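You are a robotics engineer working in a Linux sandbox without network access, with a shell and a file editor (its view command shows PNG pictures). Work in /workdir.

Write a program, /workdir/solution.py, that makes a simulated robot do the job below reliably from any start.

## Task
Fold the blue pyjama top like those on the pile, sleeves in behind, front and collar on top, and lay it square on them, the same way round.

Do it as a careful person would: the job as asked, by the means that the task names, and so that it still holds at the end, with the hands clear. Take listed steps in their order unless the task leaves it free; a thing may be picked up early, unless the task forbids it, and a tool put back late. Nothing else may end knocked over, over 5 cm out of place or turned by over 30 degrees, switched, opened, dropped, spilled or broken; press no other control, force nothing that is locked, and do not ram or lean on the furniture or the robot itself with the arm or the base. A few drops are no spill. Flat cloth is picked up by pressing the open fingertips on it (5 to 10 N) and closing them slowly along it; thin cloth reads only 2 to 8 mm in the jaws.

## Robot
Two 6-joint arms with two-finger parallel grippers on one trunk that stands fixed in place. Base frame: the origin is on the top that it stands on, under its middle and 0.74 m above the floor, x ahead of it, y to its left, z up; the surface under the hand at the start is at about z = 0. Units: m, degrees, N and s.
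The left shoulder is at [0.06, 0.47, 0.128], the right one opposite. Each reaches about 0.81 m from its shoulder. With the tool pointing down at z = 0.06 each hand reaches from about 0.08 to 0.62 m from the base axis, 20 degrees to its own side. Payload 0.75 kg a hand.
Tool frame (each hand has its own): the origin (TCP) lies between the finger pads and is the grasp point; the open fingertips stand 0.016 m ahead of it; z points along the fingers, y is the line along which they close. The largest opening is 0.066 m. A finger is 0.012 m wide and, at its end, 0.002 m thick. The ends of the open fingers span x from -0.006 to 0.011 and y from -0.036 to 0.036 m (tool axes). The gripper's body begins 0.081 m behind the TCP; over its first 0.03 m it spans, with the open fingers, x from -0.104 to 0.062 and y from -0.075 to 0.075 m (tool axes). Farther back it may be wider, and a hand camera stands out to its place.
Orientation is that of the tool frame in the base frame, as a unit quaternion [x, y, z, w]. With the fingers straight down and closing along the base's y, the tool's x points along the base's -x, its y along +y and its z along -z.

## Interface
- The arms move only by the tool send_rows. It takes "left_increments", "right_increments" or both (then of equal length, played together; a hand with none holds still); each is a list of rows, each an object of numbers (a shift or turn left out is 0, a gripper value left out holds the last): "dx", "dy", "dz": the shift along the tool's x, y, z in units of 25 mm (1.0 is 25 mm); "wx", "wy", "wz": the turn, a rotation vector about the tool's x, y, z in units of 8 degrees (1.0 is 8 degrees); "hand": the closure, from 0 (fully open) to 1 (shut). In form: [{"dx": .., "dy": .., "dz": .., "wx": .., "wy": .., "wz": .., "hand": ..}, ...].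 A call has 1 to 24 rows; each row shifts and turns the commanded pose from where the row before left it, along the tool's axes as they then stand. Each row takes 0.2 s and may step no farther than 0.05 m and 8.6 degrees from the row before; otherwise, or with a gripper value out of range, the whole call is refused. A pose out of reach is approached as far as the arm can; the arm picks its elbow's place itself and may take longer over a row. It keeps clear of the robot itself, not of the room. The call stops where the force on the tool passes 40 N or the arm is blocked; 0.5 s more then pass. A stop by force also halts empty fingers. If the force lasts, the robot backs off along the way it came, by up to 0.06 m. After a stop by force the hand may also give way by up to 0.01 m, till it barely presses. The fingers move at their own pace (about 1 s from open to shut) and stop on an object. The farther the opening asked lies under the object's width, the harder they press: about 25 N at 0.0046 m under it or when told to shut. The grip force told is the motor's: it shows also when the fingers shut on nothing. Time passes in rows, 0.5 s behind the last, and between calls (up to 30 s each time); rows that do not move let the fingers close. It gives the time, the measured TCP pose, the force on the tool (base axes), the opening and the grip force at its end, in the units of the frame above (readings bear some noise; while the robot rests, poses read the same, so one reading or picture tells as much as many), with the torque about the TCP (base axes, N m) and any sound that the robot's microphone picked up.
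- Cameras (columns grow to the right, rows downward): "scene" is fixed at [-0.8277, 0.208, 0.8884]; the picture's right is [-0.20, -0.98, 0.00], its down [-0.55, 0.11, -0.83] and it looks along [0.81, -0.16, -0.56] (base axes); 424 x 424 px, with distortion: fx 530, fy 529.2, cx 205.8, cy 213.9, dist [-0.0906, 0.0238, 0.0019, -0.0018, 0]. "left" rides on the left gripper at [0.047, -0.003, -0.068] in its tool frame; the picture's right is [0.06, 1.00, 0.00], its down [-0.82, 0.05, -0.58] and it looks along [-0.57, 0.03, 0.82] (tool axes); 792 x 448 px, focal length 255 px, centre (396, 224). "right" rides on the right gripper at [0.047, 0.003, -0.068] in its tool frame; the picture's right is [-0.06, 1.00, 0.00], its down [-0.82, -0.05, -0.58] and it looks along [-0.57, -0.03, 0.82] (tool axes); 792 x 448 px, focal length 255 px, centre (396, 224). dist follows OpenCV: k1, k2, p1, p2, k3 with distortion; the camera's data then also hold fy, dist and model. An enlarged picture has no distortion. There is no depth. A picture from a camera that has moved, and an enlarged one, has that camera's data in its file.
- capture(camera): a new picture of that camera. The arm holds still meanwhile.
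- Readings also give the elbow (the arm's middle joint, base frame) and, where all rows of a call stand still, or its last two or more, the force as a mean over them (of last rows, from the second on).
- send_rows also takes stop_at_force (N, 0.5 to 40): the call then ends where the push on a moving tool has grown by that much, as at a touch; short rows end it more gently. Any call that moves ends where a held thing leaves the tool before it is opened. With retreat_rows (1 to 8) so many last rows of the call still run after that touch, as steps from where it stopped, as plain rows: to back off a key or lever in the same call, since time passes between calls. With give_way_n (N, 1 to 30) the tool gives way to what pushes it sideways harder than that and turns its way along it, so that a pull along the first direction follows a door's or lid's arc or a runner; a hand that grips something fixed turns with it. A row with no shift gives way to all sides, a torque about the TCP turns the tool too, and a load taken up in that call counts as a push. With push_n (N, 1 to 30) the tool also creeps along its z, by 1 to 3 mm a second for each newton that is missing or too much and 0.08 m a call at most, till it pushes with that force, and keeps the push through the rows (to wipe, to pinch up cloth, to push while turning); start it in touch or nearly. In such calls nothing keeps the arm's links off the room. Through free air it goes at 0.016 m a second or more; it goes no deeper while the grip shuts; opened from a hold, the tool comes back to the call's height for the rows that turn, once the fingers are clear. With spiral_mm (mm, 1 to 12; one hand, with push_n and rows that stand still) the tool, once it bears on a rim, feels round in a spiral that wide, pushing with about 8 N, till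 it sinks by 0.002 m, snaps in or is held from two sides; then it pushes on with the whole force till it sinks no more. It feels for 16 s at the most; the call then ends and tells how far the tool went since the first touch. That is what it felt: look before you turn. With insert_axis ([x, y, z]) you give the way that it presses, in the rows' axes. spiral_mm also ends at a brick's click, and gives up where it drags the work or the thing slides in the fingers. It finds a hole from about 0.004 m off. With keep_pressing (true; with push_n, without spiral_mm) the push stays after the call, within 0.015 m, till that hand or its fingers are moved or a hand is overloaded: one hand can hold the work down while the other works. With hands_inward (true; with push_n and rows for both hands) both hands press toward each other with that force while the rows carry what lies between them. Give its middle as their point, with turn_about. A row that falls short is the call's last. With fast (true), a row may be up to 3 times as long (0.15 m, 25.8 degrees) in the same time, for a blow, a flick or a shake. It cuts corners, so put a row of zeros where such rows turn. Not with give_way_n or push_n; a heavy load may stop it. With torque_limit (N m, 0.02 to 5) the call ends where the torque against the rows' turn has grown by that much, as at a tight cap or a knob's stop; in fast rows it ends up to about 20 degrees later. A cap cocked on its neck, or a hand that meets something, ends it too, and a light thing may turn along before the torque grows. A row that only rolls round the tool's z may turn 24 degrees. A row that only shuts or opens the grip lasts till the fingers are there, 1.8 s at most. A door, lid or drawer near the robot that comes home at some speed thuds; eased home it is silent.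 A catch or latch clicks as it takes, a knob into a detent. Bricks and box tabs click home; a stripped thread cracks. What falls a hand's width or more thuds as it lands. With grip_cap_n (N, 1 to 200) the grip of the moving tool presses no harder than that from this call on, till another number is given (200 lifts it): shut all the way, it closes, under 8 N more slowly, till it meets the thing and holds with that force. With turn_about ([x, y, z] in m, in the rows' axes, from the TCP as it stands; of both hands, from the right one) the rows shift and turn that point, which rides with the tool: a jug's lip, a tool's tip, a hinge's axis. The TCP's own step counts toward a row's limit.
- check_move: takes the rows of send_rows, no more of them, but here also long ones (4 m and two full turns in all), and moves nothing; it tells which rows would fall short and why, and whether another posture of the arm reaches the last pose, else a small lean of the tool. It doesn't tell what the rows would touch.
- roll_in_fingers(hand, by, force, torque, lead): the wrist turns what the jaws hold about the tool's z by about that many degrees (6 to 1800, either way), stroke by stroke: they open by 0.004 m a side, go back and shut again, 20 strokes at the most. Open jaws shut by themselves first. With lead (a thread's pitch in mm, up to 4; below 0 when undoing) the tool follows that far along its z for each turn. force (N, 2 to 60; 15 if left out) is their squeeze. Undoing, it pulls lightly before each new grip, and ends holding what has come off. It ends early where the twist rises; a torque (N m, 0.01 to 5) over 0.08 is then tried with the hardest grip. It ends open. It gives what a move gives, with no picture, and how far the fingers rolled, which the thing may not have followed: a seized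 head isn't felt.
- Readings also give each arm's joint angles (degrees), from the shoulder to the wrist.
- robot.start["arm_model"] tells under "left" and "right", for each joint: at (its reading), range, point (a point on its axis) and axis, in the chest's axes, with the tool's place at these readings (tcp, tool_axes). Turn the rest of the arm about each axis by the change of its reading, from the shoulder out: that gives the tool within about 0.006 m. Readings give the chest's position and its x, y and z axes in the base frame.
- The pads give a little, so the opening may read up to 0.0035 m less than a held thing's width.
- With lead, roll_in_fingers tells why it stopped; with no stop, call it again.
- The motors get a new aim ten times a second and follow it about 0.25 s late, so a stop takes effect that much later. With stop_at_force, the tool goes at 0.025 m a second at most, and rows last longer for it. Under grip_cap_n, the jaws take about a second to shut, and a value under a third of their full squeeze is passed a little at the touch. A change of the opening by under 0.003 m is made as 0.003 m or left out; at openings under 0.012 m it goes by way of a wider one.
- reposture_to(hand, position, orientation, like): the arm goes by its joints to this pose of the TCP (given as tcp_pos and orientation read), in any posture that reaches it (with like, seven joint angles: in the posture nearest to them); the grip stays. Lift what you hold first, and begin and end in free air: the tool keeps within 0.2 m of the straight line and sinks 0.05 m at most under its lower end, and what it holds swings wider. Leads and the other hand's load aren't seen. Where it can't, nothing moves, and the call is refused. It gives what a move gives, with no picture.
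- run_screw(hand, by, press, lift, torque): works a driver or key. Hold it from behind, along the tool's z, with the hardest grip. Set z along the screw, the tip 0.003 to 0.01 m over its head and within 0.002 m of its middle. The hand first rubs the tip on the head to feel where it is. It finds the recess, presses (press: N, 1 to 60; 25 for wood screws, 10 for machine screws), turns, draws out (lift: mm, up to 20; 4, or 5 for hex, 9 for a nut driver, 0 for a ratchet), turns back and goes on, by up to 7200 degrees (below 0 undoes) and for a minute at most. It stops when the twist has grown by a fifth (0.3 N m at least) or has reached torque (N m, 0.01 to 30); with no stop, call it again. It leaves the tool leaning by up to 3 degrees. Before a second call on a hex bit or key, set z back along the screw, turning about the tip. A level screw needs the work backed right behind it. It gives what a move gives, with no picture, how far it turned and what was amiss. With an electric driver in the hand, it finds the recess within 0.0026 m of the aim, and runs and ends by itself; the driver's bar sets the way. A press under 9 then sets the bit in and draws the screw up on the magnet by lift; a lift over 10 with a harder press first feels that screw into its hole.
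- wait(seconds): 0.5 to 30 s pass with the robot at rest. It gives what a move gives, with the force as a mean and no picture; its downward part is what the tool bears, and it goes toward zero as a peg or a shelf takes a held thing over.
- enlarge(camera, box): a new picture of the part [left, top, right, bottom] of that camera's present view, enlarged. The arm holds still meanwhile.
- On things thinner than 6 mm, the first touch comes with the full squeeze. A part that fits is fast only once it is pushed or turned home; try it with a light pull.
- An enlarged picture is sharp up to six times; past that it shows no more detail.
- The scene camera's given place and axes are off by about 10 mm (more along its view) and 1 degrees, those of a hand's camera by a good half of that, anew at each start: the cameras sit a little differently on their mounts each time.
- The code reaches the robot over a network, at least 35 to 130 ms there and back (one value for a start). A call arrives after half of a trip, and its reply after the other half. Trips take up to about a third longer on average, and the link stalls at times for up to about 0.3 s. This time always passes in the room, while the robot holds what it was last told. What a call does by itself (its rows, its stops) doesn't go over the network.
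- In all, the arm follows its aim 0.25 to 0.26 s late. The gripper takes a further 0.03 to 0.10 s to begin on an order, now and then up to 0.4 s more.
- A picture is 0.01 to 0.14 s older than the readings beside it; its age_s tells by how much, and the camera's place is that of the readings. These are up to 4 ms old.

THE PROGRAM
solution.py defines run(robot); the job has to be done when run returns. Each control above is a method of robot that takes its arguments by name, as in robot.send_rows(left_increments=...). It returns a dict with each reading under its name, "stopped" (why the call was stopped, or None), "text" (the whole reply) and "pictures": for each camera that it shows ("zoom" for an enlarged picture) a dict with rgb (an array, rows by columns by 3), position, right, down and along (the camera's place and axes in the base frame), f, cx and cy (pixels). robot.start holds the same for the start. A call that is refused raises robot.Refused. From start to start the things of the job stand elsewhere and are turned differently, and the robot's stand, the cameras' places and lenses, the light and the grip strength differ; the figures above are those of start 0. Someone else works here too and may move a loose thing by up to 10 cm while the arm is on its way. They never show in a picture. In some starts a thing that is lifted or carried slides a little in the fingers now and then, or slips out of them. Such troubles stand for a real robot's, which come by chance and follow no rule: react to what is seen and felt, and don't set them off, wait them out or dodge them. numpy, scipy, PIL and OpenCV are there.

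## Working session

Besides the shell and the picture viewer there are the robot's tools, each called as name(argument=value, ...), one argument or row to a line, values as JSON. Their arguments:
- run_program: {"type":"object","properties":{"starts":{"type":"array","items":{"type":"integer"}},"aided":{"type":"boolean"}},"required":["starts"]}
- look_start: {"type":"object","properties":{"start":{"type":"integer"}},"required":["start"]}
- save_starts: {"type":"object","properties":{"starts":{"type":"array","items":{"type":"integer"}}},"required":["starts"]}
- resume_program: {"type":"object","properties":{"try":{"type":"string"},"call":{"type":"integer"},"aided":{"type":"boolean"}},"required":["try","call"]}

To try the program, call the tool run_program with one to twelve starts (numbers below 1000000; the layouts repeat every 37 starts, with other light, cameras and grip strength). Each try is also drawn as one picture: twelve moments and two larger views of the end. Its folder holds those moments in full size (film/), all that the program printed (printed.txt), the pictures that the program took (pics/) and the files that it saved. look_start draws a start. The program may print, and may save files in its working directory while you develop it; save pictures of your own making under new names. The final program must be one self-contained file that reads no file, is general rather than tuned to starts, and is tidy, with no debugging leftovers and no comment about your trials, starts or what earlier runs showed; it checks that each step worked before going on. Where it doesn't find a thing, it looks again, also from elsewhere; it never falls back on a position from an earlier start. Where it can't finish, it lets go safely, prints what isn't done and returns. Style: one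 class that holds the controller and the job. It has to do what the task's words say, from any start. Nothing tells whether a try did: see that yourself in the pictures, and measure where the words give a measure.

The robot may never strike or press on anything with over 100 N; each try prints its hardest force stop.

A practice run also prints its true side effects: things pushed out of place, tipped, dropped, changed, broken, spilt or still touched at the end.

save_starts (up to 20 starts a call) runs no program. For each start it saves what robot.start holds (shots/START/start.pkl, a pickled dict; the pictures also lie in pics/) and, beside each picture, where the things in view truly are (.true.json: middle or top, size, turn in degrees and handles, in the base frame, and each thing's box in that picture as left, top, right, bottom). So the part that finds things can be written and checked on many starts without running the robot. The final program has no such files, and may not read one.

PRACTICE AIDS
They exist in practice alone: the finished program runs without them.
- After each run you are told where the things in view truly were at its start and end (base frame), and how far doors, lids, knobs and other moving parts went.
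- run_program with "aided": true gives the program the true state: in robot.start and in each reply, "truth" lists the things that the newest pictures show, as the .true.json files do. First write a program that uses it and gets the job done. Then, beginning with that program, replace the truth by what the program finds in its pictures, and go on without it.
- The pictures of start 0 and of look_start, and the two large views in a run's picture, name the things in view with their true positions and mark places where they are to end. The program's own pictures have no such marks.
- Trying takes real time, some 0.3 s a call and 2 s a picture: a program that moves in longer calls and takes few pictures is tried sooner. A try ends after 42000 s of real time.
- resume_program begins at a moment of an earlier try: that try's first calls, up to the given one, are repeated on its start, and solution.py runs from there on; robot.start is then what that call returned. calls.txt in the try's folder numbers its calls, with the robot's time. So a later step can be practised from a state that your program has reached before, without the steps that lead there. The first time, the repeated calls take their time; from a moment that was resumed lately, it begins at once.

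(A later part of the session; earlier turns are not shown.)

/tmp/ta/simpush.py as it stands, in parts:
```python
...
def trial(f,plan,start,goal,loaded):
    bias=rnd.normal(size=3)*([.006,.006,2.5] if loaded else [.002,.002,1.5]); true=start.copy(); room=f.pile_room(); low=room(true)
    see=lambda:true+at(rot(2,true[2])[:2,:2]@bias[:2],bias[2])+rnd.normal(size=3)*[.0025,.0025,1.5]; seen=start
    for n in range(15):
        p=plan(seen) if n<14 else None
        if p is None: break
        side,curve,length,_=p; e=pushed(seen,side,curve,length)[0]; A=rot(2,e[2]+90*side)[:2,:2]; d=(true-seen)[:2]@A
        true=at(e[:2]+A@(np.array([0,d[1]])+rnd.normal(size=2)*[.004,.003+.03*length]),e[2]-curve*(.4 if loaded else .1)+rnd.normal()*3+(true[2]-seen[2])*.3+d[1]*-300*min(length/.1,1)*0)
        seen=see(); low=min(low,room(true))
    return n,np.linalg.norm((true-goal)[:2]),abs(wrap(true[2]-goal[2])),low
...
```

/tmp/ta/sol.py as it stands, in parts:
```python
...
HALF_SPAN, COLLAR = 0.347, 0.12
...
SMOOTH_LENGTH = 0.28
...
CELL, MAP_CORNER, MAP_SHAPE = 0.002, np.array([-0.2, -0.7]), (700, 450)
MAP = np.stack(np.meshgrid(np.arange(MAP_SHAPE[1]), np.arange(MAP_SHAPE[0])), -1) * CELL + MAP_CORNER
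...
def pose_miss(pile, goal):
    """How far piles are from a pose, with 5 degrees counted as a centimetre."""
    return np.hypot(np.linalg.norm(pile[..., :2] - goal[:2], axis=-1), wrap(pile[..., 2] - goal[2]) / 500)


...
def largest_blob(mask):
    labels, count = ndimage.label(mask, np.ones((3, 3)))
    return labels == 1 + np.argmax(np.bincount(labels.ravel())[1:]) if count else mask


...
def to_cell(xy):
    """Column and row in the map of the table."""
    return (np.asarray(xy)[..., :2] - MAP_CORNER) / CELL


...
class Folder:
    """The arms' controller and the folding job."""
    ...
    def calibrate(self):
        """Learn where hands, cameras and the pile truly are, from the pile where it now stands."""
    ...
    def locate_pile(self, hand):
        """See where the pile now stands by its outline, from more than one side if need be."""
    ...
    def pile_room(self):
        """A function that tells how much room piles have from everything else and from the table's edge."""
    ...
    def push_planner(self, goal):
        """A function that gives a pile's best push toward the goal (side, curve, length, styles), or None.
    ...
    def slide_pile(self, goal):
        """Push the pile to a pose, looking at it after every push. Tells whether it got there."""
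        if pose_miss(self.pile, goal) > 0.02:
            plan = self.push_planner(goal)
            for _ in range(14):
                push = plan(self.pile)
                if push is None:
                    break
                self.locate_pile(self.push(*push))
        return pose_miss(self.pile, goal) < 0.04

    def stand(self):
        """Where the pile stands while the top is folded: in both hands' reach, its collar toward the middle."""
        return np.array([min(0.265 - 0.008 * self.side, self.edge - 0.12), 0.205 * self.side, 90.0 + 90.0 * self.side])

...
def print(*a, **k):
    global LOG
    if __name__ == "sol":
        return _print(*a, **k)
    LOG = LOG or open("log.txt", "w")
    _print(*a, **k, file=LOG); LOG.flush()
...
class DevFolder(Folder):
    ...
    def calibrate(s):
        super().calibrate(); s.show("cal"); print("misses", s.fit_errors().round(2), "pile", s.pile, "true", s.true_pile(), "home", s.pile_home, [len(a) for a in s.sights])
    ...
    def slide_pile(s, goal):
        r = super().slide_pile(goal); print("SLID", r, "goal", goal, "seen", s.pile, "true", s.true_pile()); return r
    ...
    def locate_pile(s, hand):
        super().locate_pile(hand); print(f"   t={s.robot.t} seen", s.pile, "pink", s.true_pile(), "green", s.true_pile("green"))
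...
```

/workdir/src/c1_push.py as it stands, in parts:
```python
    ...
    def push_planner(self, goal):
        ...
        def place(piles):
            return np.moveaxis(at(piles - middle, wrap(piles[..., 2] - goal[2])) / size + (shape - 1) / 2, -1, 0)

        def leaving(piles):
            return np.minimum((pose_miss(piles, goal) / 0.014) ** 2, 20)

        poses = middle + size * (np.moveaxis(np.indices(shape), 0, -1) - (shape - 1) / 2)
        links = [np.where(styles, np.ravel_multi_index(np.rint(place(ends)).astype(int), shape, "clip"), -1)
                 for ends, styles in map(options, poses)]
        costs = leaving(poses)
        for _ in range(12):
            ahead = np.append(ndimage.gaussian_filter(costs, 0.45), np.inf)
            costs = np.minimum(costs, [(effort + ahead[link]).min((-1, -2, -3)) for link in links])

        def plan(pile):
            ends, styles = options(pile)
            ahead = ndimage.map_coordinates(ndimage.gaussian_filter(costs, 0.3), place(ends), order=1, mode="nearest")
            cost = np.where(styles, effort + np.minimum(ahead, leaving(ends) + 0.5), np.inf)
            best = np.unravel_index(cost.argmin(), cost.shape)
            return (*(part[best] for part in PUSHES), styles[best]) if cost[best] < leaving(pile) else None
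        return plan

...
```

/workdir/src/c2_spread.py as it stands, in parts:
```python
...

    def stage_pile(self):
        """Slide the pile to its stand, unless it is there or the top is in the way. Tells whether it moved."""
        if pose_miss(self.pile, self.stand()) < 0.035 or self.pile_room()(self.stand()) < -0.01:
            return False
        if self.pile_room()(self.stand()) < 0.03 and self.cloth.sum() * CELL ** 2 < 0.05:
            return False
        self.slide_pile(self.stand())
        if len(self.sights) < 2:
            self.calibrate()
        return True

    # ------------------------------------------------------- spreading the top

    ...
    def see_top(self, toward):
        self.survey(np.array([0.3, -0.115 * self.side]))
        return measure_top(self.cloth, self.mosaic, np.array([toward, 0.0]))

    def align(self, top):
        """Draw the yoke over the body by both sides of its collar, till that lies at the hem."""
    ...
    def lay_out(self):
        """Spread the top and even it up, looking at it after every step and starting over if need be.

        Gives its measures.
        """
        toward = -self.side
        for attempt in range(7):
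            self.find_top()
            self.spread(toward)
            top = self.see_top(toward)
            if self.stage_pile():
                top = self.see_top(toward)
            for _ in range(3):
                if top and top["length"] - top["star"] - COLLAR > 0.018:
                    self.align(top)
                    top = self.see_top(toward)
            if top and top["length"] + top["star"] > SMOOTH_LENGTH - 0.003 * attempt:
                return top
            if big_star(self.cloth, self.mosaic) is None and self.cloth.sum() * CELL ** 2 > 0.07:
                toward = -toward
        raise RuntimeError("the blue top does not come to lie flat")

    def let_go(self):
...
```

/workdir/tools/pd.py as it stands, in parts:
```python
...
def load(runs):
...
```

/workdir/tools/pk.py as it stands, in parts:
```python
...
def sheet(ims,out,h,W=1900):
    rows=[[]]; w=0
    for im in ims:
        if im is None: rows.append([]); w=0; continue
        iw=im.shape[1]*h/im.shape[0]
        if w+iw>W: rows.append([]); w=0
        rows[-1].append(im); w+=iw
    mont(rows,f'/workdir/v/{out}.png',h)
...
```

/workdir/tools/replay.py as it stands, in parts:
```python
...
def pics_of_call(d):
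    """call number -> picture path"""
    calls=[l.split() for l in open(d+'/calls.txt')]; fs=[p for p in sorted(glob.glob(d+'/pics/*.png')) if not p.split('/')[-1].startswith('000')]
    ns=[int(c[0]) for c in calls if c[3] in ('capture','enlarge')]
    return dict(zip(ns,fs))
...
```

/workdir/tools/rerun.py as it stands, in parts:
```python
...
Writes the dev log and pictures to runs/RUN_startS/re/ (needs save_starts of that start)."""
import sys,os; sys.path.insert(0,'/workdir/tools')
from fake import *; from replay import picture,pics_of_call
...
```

```bash
cd /workdir && python3 - <<'E'
s=open('src/c1_push.py').read()
s=s.replace("return np.minimum((pose_miss(piles, goal) / 0.014) ** 2, 20)","return np.minimum((pose_miss(piles, goal) / 0.015) ** 3, 40)")
s=s.replace('''        costs = leaving(poses)
        for _ in range(12):
            ahead = np.append(ndimage.gaussian_filter(costs, 0.45), np.inf)
            costs = np.minimum(costs, [(effort + ahead[link]).min((-1, -2, -3)) for link in links])
''','''        costs = np.full(shape, np.inf)
        for _ in range(14):
            pushing = [(effort + np.append(costs, np.inf)[link]).min((-1, -2, -3)) for link in links]
            costs = ndimage.gaussian_filter(np.minimum(leaving(poses), pushing), 0.55)
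''')
s=s.replace("ndimage.map_coordinates(ndimage.gaussian_filter(costs, 0.3), place(ends)","ndimage.map_coordinates(costs, place(ends)")
s=s.replace("leaving(ends) + 0.5)","leaving(ends) + 1)")
open('src/c1_push.py','w').write(s)
E
./build.sh e16; (N=60 python3 tools/simpush.py $(seq 0 18) > /tmp/a.txt 2>&1 &  N=60 python3 tools/simpush.py $(seq 19 36) > /tmp/b.txt 2>&1; wait); cat /tmp/a.txt /tmp/b.txt
```

```text
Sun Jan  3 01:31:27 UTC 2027
0 [   0.16   -0.26 -103.  ] | n 3.4/6 d 12/21 yaw 4/9 room 20 12s | n 3.7/8 d 14/29 yaw 3/11 room 6 5s
1 [ 0.29  0.27 66.  ] | n 3.3/5 d 11/22 yaw 4/12 room 17 5s | n 4.0/12 d 12/29 yaw 3/12 room 51 5s
2 [ 0.23  0.28 71.  ] | n 4.3/6 d 11/21 yaw 3/11 room 18 5s | n 4.2/14 d 10/26 yaw 3/13 room -17 5s
3 [   0.23   -0.3  -106.  ] | n 4.3/8 d 11/21 yaw 3/11 room 7 4s | n 4.0/8 d 14/29 yaw 3/8 room -11 5s
4 [ 0.13  0.21 79.  ] | n 3.1/6 d 12/26 yaw 4/10 room 30 4s | n 3.6/14 d 13/28 yaw 4/12 room 20 5s
5 [ 0.2  0.2 69. ] | n 4.2/6 d 9/19 yaw 3/8 room 26 5s | n 4.2/6 d 13/30 yaw 3/11 room 21 5s
6 [  0.24  -0.25 -61.  ] | n 2.4/8 d 11/23 yaw 3/9 room 48 5s | n 3.6/7 d 13/28 yaw 4/13 room 24 5s
7 [  0.3    0.39 115.  ] | n 4.9/9 d 11/26 yaw 4/12 room 10 5s | n 3.2/6 d 13/28 yaw 3/12 room -4 5s
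8 [ 0.1   0.21 84.  ] | n 3.0/4 d 10/25 yaw 3/10 room 48 5s | n 2.8/6 d 13/26 yaw 3/15 room 23 5s
9 [  0.2    0.24 108.  ] | n 3.6/7 d 10/20 yaw 4/13 room 36 5s | n 2.6/9 d 13/29 yaw 3/10 room 39 5s
10 [  0.21  -0.27 -64.  ] | n 3.0/5 d 11/25 yaw 3/9 room 14 5s | n 3.5/6 d 12/34 yaw 3/11 room 4 5s
11 [ 0.3   0.45 74.  ] blocked -0.05 | n 4.4/7 d 11/20 yaw 3/8 room 21 5s | n 5.1/11 d 14/31 yaw 3/10 room -12 5s
12 [  0.12  -0.23 -95.  ] | n 3.4/5 d 10/22 yaw 3/11 room 40 5s | n 4.2/7 d 11/25 yaw 3/7 room 14 5s
13 [  0.32   0.52 108.  ] blocked -0.01 | n 4.8/8 d 11/23 yaw 3/11 room 27 6s | n 4.0/9 d 11/30 yaw 4/9 room 20 5s
14 [ 0.26  0.26 86.  ] | n 3.3/6 d 11/25 yaw 3/7 room 42 5s | n 3.7/6 d 12/31 yaw 3/10 room 24 6s
15 [  0.32   0.32 119.  ] | n 3.2/8 d 11/21 yaw 5/12 room 14 6s | n 2.7/6 d 12/24 yaw 4/14 room 31 5s
16 [  0.23  -0.29 -95.  ] | n 3.1/5 d 11/22 yaw 3/11 room 6 5s | n 3.9/9 d 11/29 yaw 3/10 room -9 6s
17 [  0.17   0.27 114.  ] | n 3.9/6 d 10/22 yaw 3/11 room 6 5s | n 3.2/7 d 13/31 yaw 4/10 room 6 5s
18 [  0.14  -0.24 -78.  ] | n 3.6/6 d 12/24 yaw 3/7 room 4 5s | n 4.1/8 d 14/29 yaw 3/10 room -10 5s
19 [   0.25   -0.24 -127.  ] | n 3.3/5 d 11/22 yaw 3/8 room 62 11s | n 4.2/7 d 12/24 yaw 3/9 room 6 6s
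20 [  0.33   0.34 110.  ] | n 4.3/7 d 12/21 yaw 3/9 room 18 5s | n 3.5/11 d 11/24 yaw 3/13 room 22 5s
21 [  0.3    0.52 104.  ] blocked -0.05 | n 4.9/11 d 12/22 yaw 3/11 room 27 5s | n 4.0/13 d 10/23 yaw 3/11 room 8 5s
22 [  0.16   0.22 106.  ] | n 3.2/6 d 10/24 yaw 4/10 room 16 4s | n 2.6/6 d 11/25 yaw 3/9 room 36 5s
23 [   0.24   -0.26 -102.  ] | n 3.4/6 d 12/22 yaw 3/8 room 45 4s | n 3.7/7 d 11/23 yaw 3/11 room 16 5s
24 [   0.26   -0.26 -114.  ] | n 4.3/7 d 10/22 yaw 4/11 room 12 4s | n 4.4/9 d 11/27 yaw 3/11 room 16 5s
25 [ 0.33  0.4  56.  ] blocked -0.00 | n 4.5/8 d 10/21 yaw 4/12 room 22 5s | n 4.8/11 d 12/27 yaw 4/12 room 14 5s
26 [ 0.3   0.23 82.  ] | n 3.3/6 d 10/18 yaw 3/10 room 33 5s | n 3.8/7 d 12/29 yaw 4/9 room 30 5s
27 [ 0.14  0.21 57.  ] | n 4.9/8 d 11/26 yaw 4/11 room 10 4s | n 4.7/14 d 12/28 yaw 4/13 room 17 5s
28 [  0.25   0.29 122.  ] | n 3.6/7 d 10/25 yaw 5/12 room 27 5s | n 2.4/6 d 10/21 yaw 3/12 room 27 5s
29 [ 0.28  0.18 81.  ] | n 4.1/6 d 12/25 yaw 3/11 room 48 5s | n 3.7/6 d 12/23 yaw 3/8 room 54 5s
30 [ 0.31  0.41 56.  ] blocked 0.00 | n 4.6/9 d 11/27 yaw 3/11 room 8 5s | n 4.9/9 d 11/38 yaw 3/15 room 15 5s
31 [ 0.21  0.24 61.  ] | n 5.3/9 d 13/22 yaw 4/13 room 10 5s | n 3.8/9 d 12/26 yaw 3/12 room 6 6s
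32 [ 0.32  0.42 91.  ] | n 5.3/8 d 12/25 yaw 3/9 room 22 5s | n 3.5/7 d 12/27 yaw 3/7 room 2 6s
33 [ 0.06  0.24 89.  ] | n 4.9/9 d 10/21 yaw 4/10 room 9 5s | n 3.7/10 d 12/28 yaw 3/14 room 3 6s
34 [   0.18   -0.26 -107.  ] | n 3.2/5 d 11/23 yaw 3/9 room 28 6s | n 3.8/6 d 14/36 yaw 3/11 room 10 5s
35 [  0.25  -0.14 -67.  ] | n 2.5/4 d 10/26 yaw 4/11 room 47 6s | n 3.0/10 d 12/29 yaw 3/8 room 47 5s
36 [ 0.12  0.23 90.  ] | n 3.1/5 d 11/25 yaw 3/10 room 36 5s | n 3.0/6 d 11/25 yaw 3/10 room 6 6s
```

```bash
cd /workdir && python3 - <<'E'
s=open('src/c1_push.py').read()
s=s.replace('''        costs = np.full(shape, np.inf)
''','''        costs, cramped = np.full(shape, np.inf), 3.0 * (self.pile_room()(poses) < 0.012)
''')
s=s.replace("np.minimum(leaving(poses), pushing), 0.55)","np.minimum(leaving(poses), cramped + pushing), 0.55)")
s=s.replace('''        if pose_miss(self.pile, goal) > 0.02:
            plan = self.push_planner(goal)
            for _ in range(14):
                push = plan(self.pile)
                if push is None:
                    break
                self.locate_pile(self.push(*push))
''','''        plan = self.push_planner(goal)
        for near_enough in np.linspace(0.016, 0.036, 14):
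            push = plan(self.pile)
            if push is None or pose_miss(self.pile, goal) < near_enough:
                break
            self.locate_pile(self.push(*push))
''')
open('src/c1_push.py','w').write(s)
s=open('tools/simpush.py').read(); s=s.replace("p=plan(seen) if n<14 else None","p=plan(seen) if n<14 and pose_miss(seen,goal)>.016+n*.02/13 else None"); open('tools/simpush.py','w').write(s)
E
./build.sh e16; (N=60 python3 tools/simpush.py 2 3 11 16 18 27 33 7 > /tmp/a.txt 2>&1 & 
cp tools/sol.py /tmp/sol_new.py; mkdir -p /tmp/old && cat src_041/a_head.py src_041/b_ctrl.py src_041/c[0-9]_*.py src_041/dev.py > /tmp/old/sol.py && sed "s#^import sys,os; sys.path.insert(0,'/workdir/tools')#import sys,os; sys.path.insert(0,'/tmp/old'); import sol; sys.path.insert(0,'/workdir/tools')#" tools/rerun.py > /tmp/old/rerun.py; for s in 1047 1049 1057 1066; do python3 /tmp/old/rerun.py 041 $s 2>&1 | tail -1; done; wait); cat /tmp/a.txt; for s in 1047 1049 1057 1066; do echo == $s; grep -v "carry\|press\|tips\|misses" runs/041_start$s/re/log.txt | cut -c1-110 | sed 's/pink.*//; s/ t=.*//' | tr '\n' ' '; echo; ls runs/041_start$s/re/*.jpg | tr '\n' ' '; done
```

```text
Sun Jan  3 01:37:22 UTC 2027
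2 [ 0.23  0.28 71.  ] | n 4.2/6 d 10/24 yaw 3/10 room 18 13s | n 3.9/6 d 13/30 yaw 4/10 room 2 6s
3 [   0.23   -0.3  -106.  ] | n 4.3/7 d 12/25 yaw 4/9 room 7 6s | n 4.3/8 d 13/28 yaw 3/10 room -4 5s
11 [ 0.3   0.45 74.  ] blocked -0.05 | n 4.2/7 d 11/23 yaw 3/9 room 27 5s | n 5.3/13 d 15/36 yaw 4/11 room 16 5s
16 [  0.23  -0.29 -95.  ] | n 3.2/5 d 10/21 yaw 3/8 room 6 6s | n 4.0/7 d 12/26 yaw 4/12 room -3 6s
18 [  0.14  -0.24 -78.  ] | n 3.5/5 d 11/25 yaw 3/9 room 4 5s | n 4.2/7 d 14/31 yaw 4/12 room -10 6s
27 [ 0.14  0.21 57.  ] | n 4.8/7 d 12/24 yaw 4/12 room 14 5s | n 4.7/13 d 11/28 yaw 4/15 room 10 5s
33 [ 0.06  0.24 89.  ] | n 4.9/7 d 11/23 yaw 4/11 room 13 5s | n 4.2/8 d 16/31 yaw 4/13 room -2 5s
7 [  0.3    0.39 115.  ] | n 4.8/8 d 11/27 yaw 4/10 room 10 5s | n 3.4/9 d 12/29 yaw 4/12 room -10 6s
== 1047
[cal] #74 [top] #82    [heap] #93 [pinch True] #97 [stretch True] #103 [L] #115 TOP {'origin': [0.398, -0.161], 'axes': [[-0.998, 0.057], [-0.057, -0.998]], 'length': 0.234, 'star': 0.061} [pinch True] #119 [A] #130 TOP {'origin': [0.362, -0.165], 'axes': [[-0.999, 0.043], [-0.043, -0.999]], 'length': 0.204, 'star': 0.089} spot [ 0.297  0.445 76.921] [0. 0. 0.] The blue top does not lie neatly on the pile: the hands cannot reach there together. SLID True goal [ 0.297  0.445 77.033] seen [ 0.297  0.445 76.921] true [0. 0. 0.] 
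runs/041_start1047/re/s082_top.jpg runs/041_start1047/re/s093_heap.jpg runs/041_start1047/re/s115_L.jpg runs/041_start1047/re/s130_A.jpg == 1049
[cal] #74 [top] #82    [heap] #93 [pinch True] #97 [stretch True] #103 [L] #115 TOP {'origin': [0.398, -0.16], 'axes': [[-0.999, 0.053], [-0.053, -0.999]], 'length': 0.234, 'star': 0.061} [pinch True] #119 [A] #130 TOP {'origin': [0.356, -0.162], 'axes': [[-0.999, 0.05], [-0.05, -0.999]], 'length': 0.196, 'star': 0.088} spot [  0.332   0.518 110.134] [0. 0. 0.] The blue top does not lie neatly on the pile: the hands cannot reach there together. SLID True goal [  0.332   0.517 110.285] seen [  0.332   0.518 110.134] true [0. 0. 0.] 
runs/041_start1049/re/s082_top.jpg runs/041_start1049/re/s093_heap.jpg runs/041_start1049/re/s115_L.jpg runs/041_start1049/re/s130_A.jpg == 1057
[cal] #62 [top] #70    [heap] #81 [pinch True] #85 [stretch True] #91 [L] #103 TOP {'origin': [0.398, -0.162], 'axes': [[-0.998, 0.067], [-0.067, -0.998]], 'length': 0.234, 'star': 0.062} [pinch True] #107 [A] #118 TOP {'origin': [0.358, -0.164], 'axes': [[-0.999, 0.054], [-0.054, -0.999]], 'length': 0.198, 'star': 0.089} spot [  0.298   0.518 107.265] [0. 0. 0.] The blue top does not lie neatly on the pile: the hands cannot reach there together. SLID True goal [  0.299   0.518 107.457] seen [  0.298   0.518 107.265] true [0. 0. 0.] 
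runs/041_start1057/re/s070_top.jpg runs/041_start1057/re/s081_heap.jpg runs/041_start1057/re/s103_L.jpg runs/041_start1057/re/s118_A.jpg == 1066
[cal] #74 [top] #82    [heap] #93 [pinch True] #97 [stretch True] #103 [L] #115 TOP {'origin': [0.406, -0.164], 'axes': [[-0.999, 0.04], [-0.04, -0.999]], 'length': 0.234, 'star': 0.062} [pinch True] #119 [A] #130 TOP {'origin': [0.368, -0.165], 'axes': [[-1.0, 0.029], [-0.029, -1.0]], 'length': 0.202, 'star': 0.089} spot [ 0.315  0.411 58.311] [0. 0. 0.] The blue top does not lie neatly on the pile: the hands cannot reach there together. SLID True goal [ 0.315  0.411 58.45 ] seen [ 0.315  0.411 58.311] true [0. 0. 0.] 
runs/041_start1066/re/s082_top.jpg runs/041_start1066/re/s093_heap.jpg runs/041_start1066/re/s115_L.jpg runs/041_start1066/re/s130_A.jpg 
```

```bash
cd /workdir && cat > /tmp/z.py <<'E'
import sys; sys.path.insert(0,'/workdir/tools')
from replay import *; from pk import sheet; from sol import *
ims=[]
for s in (1047,1049,1057,1066):
    for k in sorted(glob.glob(f'/workdir/runs/041_start{s}/re/k*.pkl'))[-2:]:
        c=pickle.load(open(k,'rb')); f=sol.Folder.__new__(sol.Folder); f.__dict__.update(c); print(s,f.edge,f.stand(),f.pile_room()(f.stand()).round(3),MAP[f.cloth][:,1].max().round(3),MAP[f.cloth][:,1].min().round(3))
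        im=np.ascontiguousarray(f.mosaic[...,::-1]); st=f.stand(); cv2.polylines(im,[to_cell(st[:2]+.1*np.array([[1,1],[1,-1],[-1,-1],[-1,1]])).astype('i4')],True,(0,0,255)); ims.append(im.transpose(1,0,2)[::-1,::-1][100:380,20:680].copy())
sheet(ims,'n',200)
E
python3 /tmp/z.py
```

```text
1047 0.514 [  0.257   0.205 180.   ] -0.023 0.132 -0.476
1047 0.514 [  0.257   0.205 180.   ] 0.006 0.106 -0.452
1049 0.522 [  0.257   0.205 180.   ] -0.023 0.132 -0.478
1049 0.522 [  0.257   0.205 180.   ] 0.003 0.108 -0.452
1057 0.462 [  0.257   0.205 180.   ] -0.023 0.136 -0.474
1057 0.462 [  0.257   0.205 180.   ] 0.004 0.11 -0.454
1066 0.514 [  0.257   0.205 180.   ] -0.014 0.13 -0.476
1066 0.514 [  0.257   0.205 180.   ] -0.002 0.106 -0.45
```

View /workdir/v/n.png

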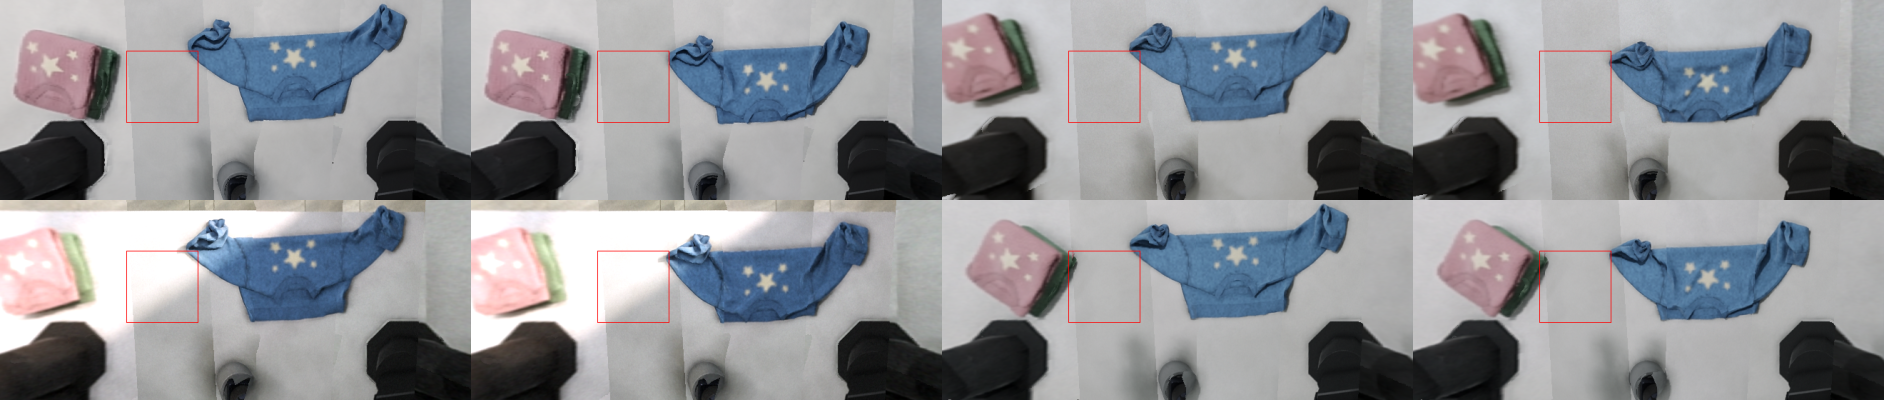

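```bash
cd /workdir && python3 - <<'E'
s=open('src/c2_spread.py').read()
a=s.index("    def stage_pile(self):"); b=s.index("    # ------------------------------------------------------- spreading")
s=s[:a]+'''    def stage_pile(self):
        """Slide the pile to its stand, unless it is there or the top is in the way. Tells whether it moved."""
        room, heaped = self.pile_room()(self.stand()), self.cloth.sum() * CELL ** 2 < 0.05
        if pose_miss(self.pile, self.stand()) < 0.03 or room < (0.03 if heaped else -0.025):
            return False
        self.slide_pile(self.stand() + [0, self.side * np.clip(0.012 - room, 0, 0.012), 0])
        if len(self.sights) < 2:
            self.calibrate()
        return True

'''+s[b:]
s=s.replace('''            if self.stage_pile():
                top = self.see_top(toward)
            for _ in range(3):
                if top and top["length"] - top["star"] - COLLAR > 0.018:
                    self.align(top)
                    top = self.see_top(toward)
            if top and top["length"] + top["star"] > SMOOTH_LENGTH - 0.003 * attempt:
                return top
''','''            for _ in range(3):
                if top and top["length"] - top["star"] - COLLAR > 0.018:
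                    self.align(top)
                    top = self.see_top(toward)
            if self.stage_pile():
                top = self.see_top(toward)
            smooth = top and top["length"] + top["star"] > SMOOTH_LENGTH - 0.003 * attempt
            if smooth and pose_miss(self.pile, self.stand()) < 0.045:
                return top
''')
open('src/c2_spread.py','w').write(s)
E
./build.sh e16; (for s in 1043 1065 1071; do python3 /tmp/old/rerun.py 041 $s 2>&1 | tail -1; done & for s in 1041 1048 1038; do python3 /tmp/old/rerun.py 041 $s 2>&1 | tail -1; done; wait); for s in 1043 1065 1071 1041 1048 1038; do echo == $s; grep "sides\|TUCK\|SLID\|TOP" runs/041_start$s/re/log.txt | cut -c1-110 | sed 's/pile .*seen//; s/.axes.*\]\],//'; grep -c "^push" runs/041_start$s/re/log.txt; done
cat > /tmp/z.py <<'E'
import sys; sys.path.insert(0,'/workdir/tools')
from replay import *; from pk import sheet
ims=[]
for s in (1043,1065,1071,1041,1048,1038):
    P=pics_of_call(f'/workdir/runs/041_start{s}'); n0=int(sorted(glob.glob(f'/workdir/runs/041_start{s}/re/s*_out.jpg'))[0].split('/s')[-1][:3]); ns=[n for n in P if n>=n0]
    for n in (ns[0],ns[len(ns)//2],ns[-3],ns[-2],ns[-1]):
        im=cv2.imread(P[n]); b=im.astype(int); m=(b[...,0]-b[...,2]>35); ys,xs=np.nonzero(sol.largest_blob(m)); cx,cy=int(xs.mean()),int(ys.mean()); r=int(max(np.ptp(xs),np.ptp(ys))*0.65)
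        c=cv2.resize(cv2.getRectSubPix(im,(2*r,2*r),(cx,cy)),(400,400),interpolation=cv2.INTER_CUBIC); cv2.putText(c,f'{s} {n}',(5,30),0,1,(0,0,255),2); ims.append(c)
sheet(ims[:15],'m',370); sheet(ims[15:],'n',370)
E
python3 /tmp/z.py
```

```text
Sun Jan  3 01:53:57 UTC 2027
== 1043
SLID True goal [  0.257   0.205 180.   ] seen [  0.268   0.202 176.549] true [0. 0. 0.]
TOP {'origin': [0.382, -0.16],  'length': 0.232, 'star': 0.061}
TOP {'origin': [0.346, -0.161],  'length': 0.202, 'star': 0.088}
   sides [(44, 105, 99), (46, 121, 96), (-20, 112, 101), (76, 99, 92)]  [  0.267   0.206 1
TUCK [1.    0.046 0.121 0.096 0.058]
   sides [(38, 105, 99), (48, 113, 96), (-18, 112, 103), (78, 99, 92)]  [  0.267   0.206 1
SLID True goal [  0.306   0.391 118.559] seen [  0.308   0.386 123.872] true [0. 0. 0.]
6
== 1065
SLID True goal [  0.257   0.205 180.   ] seen [  0.256   0.198 176.236] true [0. 0. 0.]
TOP {'origin': [0.384, -0.172],  'length': 0.236, 'star': 0.063}
TOP {'origin': [0.342, -0.173],  'length': 0.2, 'star': 0.089}
   sides [(18, 102, 99), (-54, 106, 99), (-16, 115, 111), (80, 97, 87)]  [   0.255    0.20
SLID True goal [ 0.276  0.183 85.805] seen [   0.28     0.186 -265.225] true [0. 0. 0.]
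13
== 1071
SLID True goal [ 0.273 -0.205  0.   ] seen [ 0.274 -0.196 -4.5  ] true [0. 0. 0.]
TOP {'origin': [0.258, 0.165],  'length': 0.234, 'star': 0.062}
TOP {'origin': [0.3, 0.167],  'length': 0.196, 'star': 0.091}
   sides [(40, 105, 98), (50, 99, 90), (-44, 109, 87), (-52, 103, 94)]  [ 0.278 -0.204 -0.
SLID True goal [  0.251  -0.139 -64.819] seen [  0.256  -0.142 -58.637] true [0. 0. 0.]
5
== 1041
SLID True goal [  0.257   0.205 180.   ] seen [  0.248   0.206 173.691] true [0. 0. 0.]
TOP {'origin': [0.382, -0.18],  'length': 0.23, 'star': 0.064}
TOP {'origin': [0.354, -0.18],  'length': 0.204, 'star': 0.088}
   sides [(24, 101, 96), (-76, 101, 93), (18, 110, 101), (36, 97, 93)]  [   0.245    0.217
SLID True goal [ 0.199  0.207 73.591] seen [   0.204    0.214 -282.356] true [0. 0. 0.]
13
== 1048
SLID True goal [ 0.273 -0.205  0.   ] seen [ 0.258 -0.196 -2.346] true [0. 0. 0.]
TOP {'origin': [0.242, 0.166],  'length': 0.234, 'star': 0.061}
TOP {'origin': [0.282, 0.162],  'length': 0.196, 'star': 0.091}
   sides [(-58, 104, 98), (46, 103, 91), (-62, 113, 85), (-46, 95, 88)]  [ 0.264 -0.201  1
TUCK [ 2.    -0.062  0.113  0.085  0.058]
   sides [(-52, 104, 98), (58, 104, 91), (-30, 90, 83), (-24, 95, 88)]  [ 0.264 -0.201  1.
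SLID True goal [  0.118  -0.23  -90.817] seen [  0.114  -0.23  -86.711] true [0. 0. 0.]
12
== 1038
SLID True goal [  0.257   0.205 180.   ] seen [  0.248   0.202 179.379] true [0. 0. 0.]
TOP {'origin': [0.39, -0.167],  'length': 0.234, 'star': 0.063}
TOP {'origin': [0.352, -0.168],  'length': 0.196, 'star': 0.089}
   sides [(-4, 101, 98), (54, 99, 89), (6, 96, 92), (82, 101, 88)]  [   0.245    0.203 -17
SLID True goal [ 0.242  0.271 72.989] seen [   0.254    0.278 -282.472] true [0. 0. 0.]
16
```

View /workdir/v/m.png

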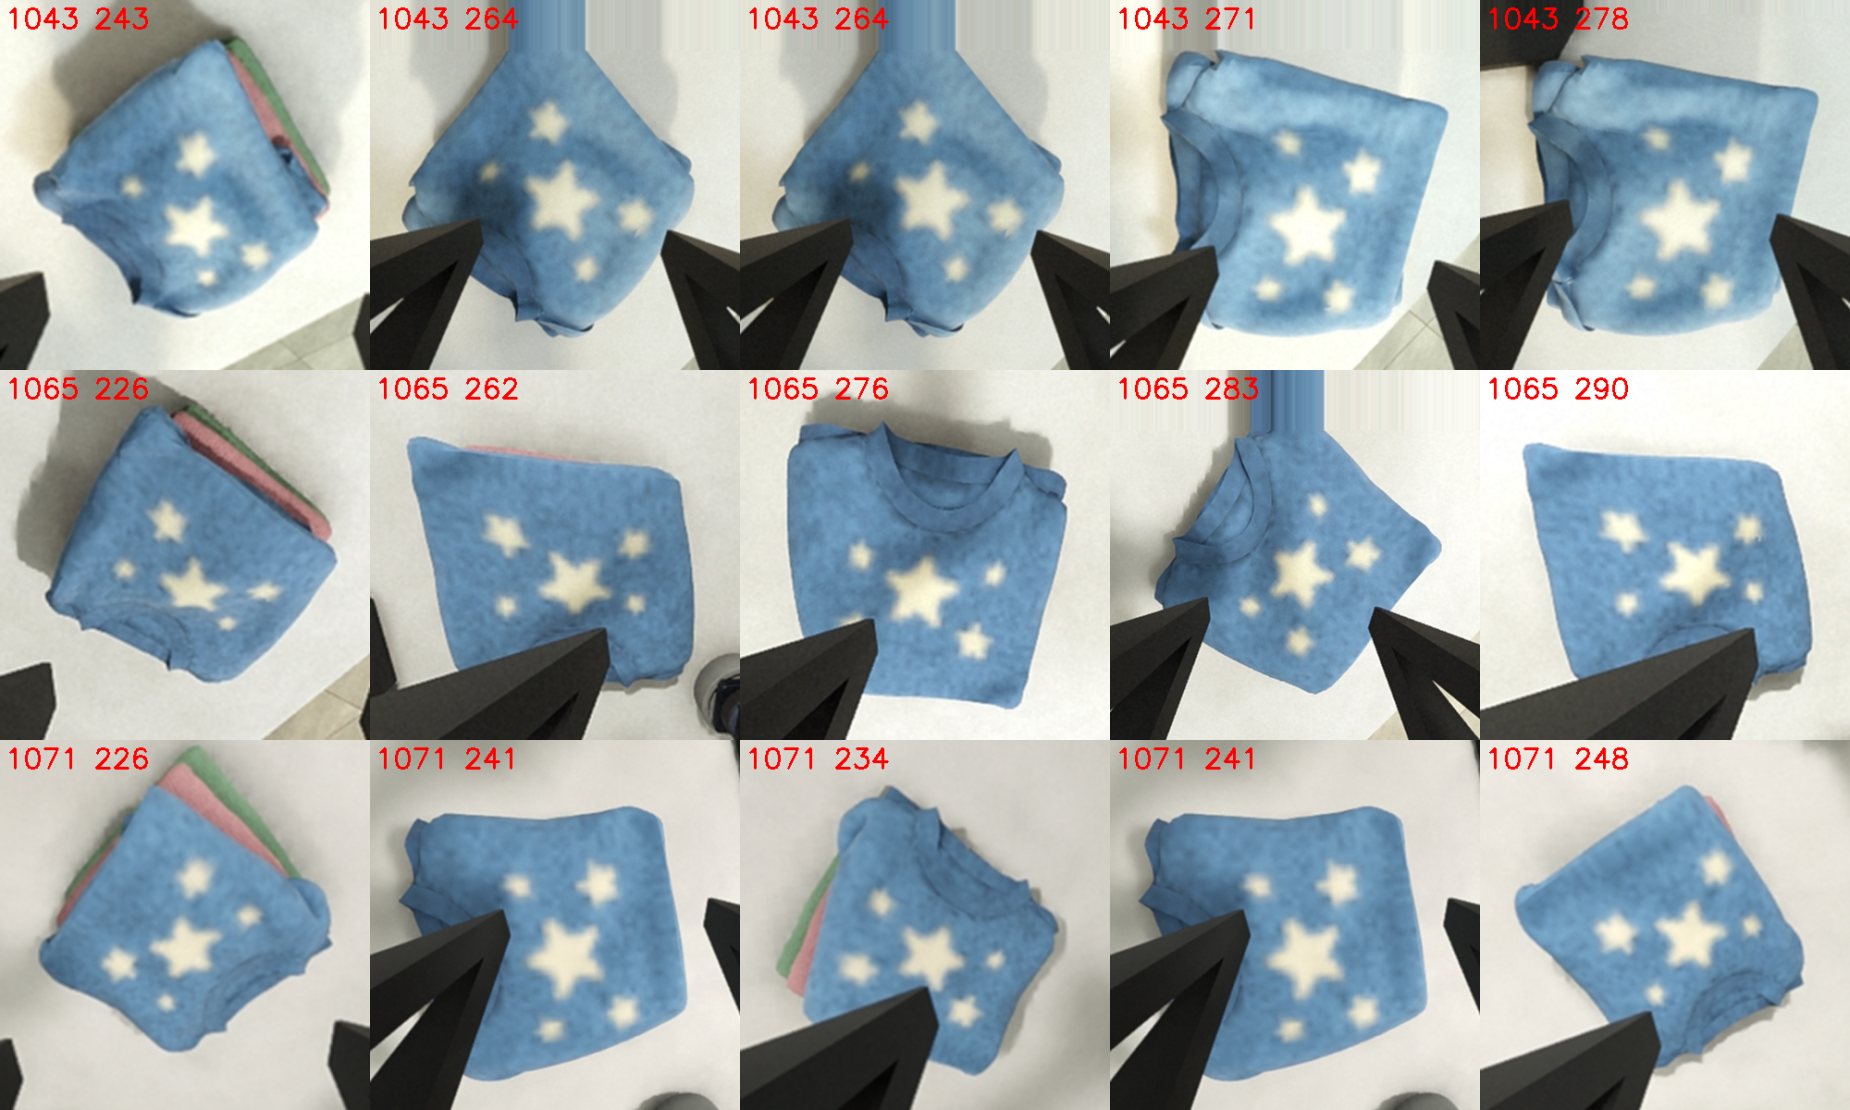

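View /workdir/v/n.png

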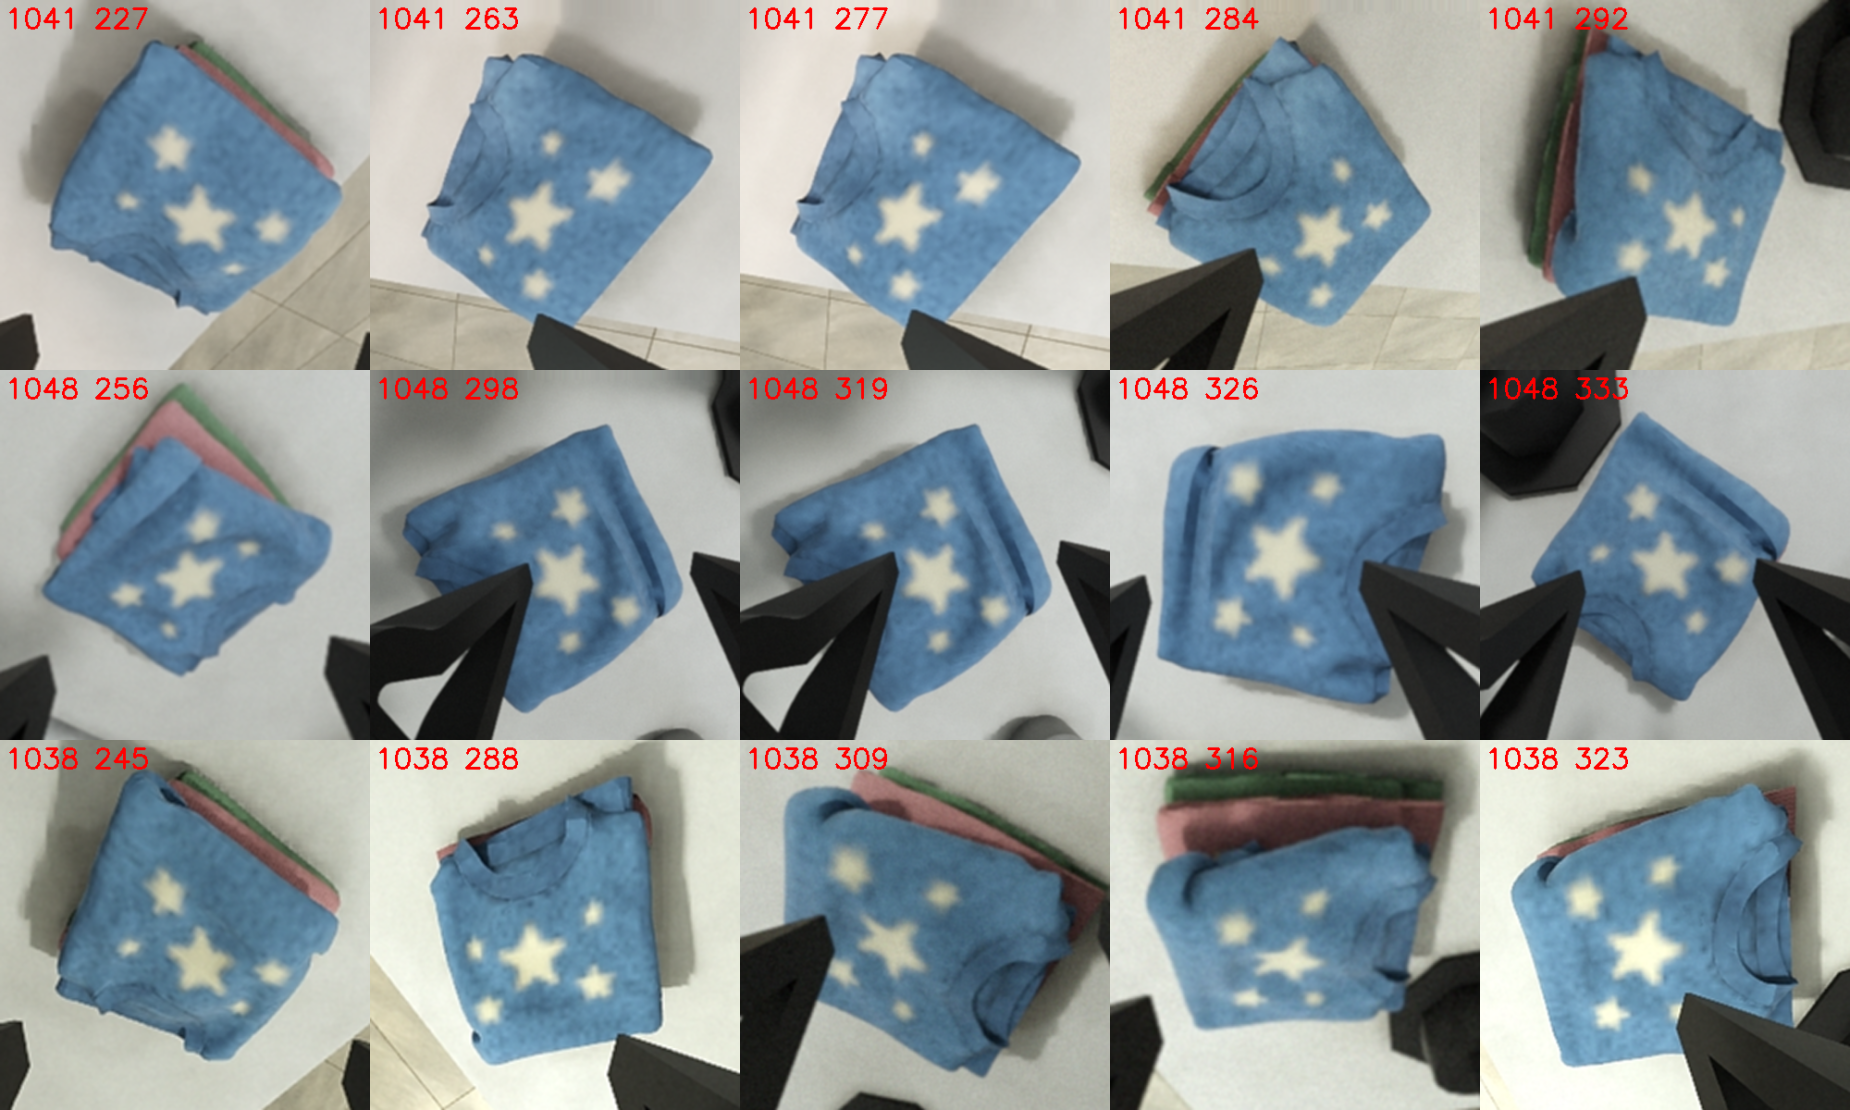

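```bash
cd /workdir && ./build.sh e16 && grep -n "def push_planner\|heaped" solution.py && python3 tools/t12.py 11 24 33 2>&1 | cut -c1-200 && cat > /tmp/z.py <<'E'
import sys; sys.path.insert(0,'/workdir/tools')
from replay import *; from pk import sheet
ims=[]
for s in (1048,1071,1060,1058):
    fs=sorted(glob.glob(f'/workdir/runs/041_start{s}/re/s*.jpg'))
    for f in [f for f in fs if f.endswith(('_L.jpg','_A.jpg'))][-2:]+[f for f in fs if f.endswith('_out.jpg')][:1]:
        im=cv2.imread(f); cv2.putText(im,f'{s} {f.split("/")[-1]}',(5,20),0,.6,(0,0,255),2); ims.append(im)
sheet(ims,'n',400)
E
python3 /tmp/z.py
```

```text
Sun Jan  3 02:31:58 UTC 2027
1021:    def push_planner(self, goal):
1090:        room, heaped = self.pile_room()(self.stand()), self.cloth.sum() * CELL ** 2 < 0.05
1091:        if pose_miss(self.pile, self.stand()) < 0.03 or room < (0.03 if heaped else -0.025):
11 1 ok [  0.257   0.223 172.883] t 209 cpu 5 [] []
24 -1 ok [ 0.286 -0.209  0.992] t 210 cpu 5 [] []
33 1 ok [  0.235   0.217 176.064] t 212 cpu 5 [] []
```

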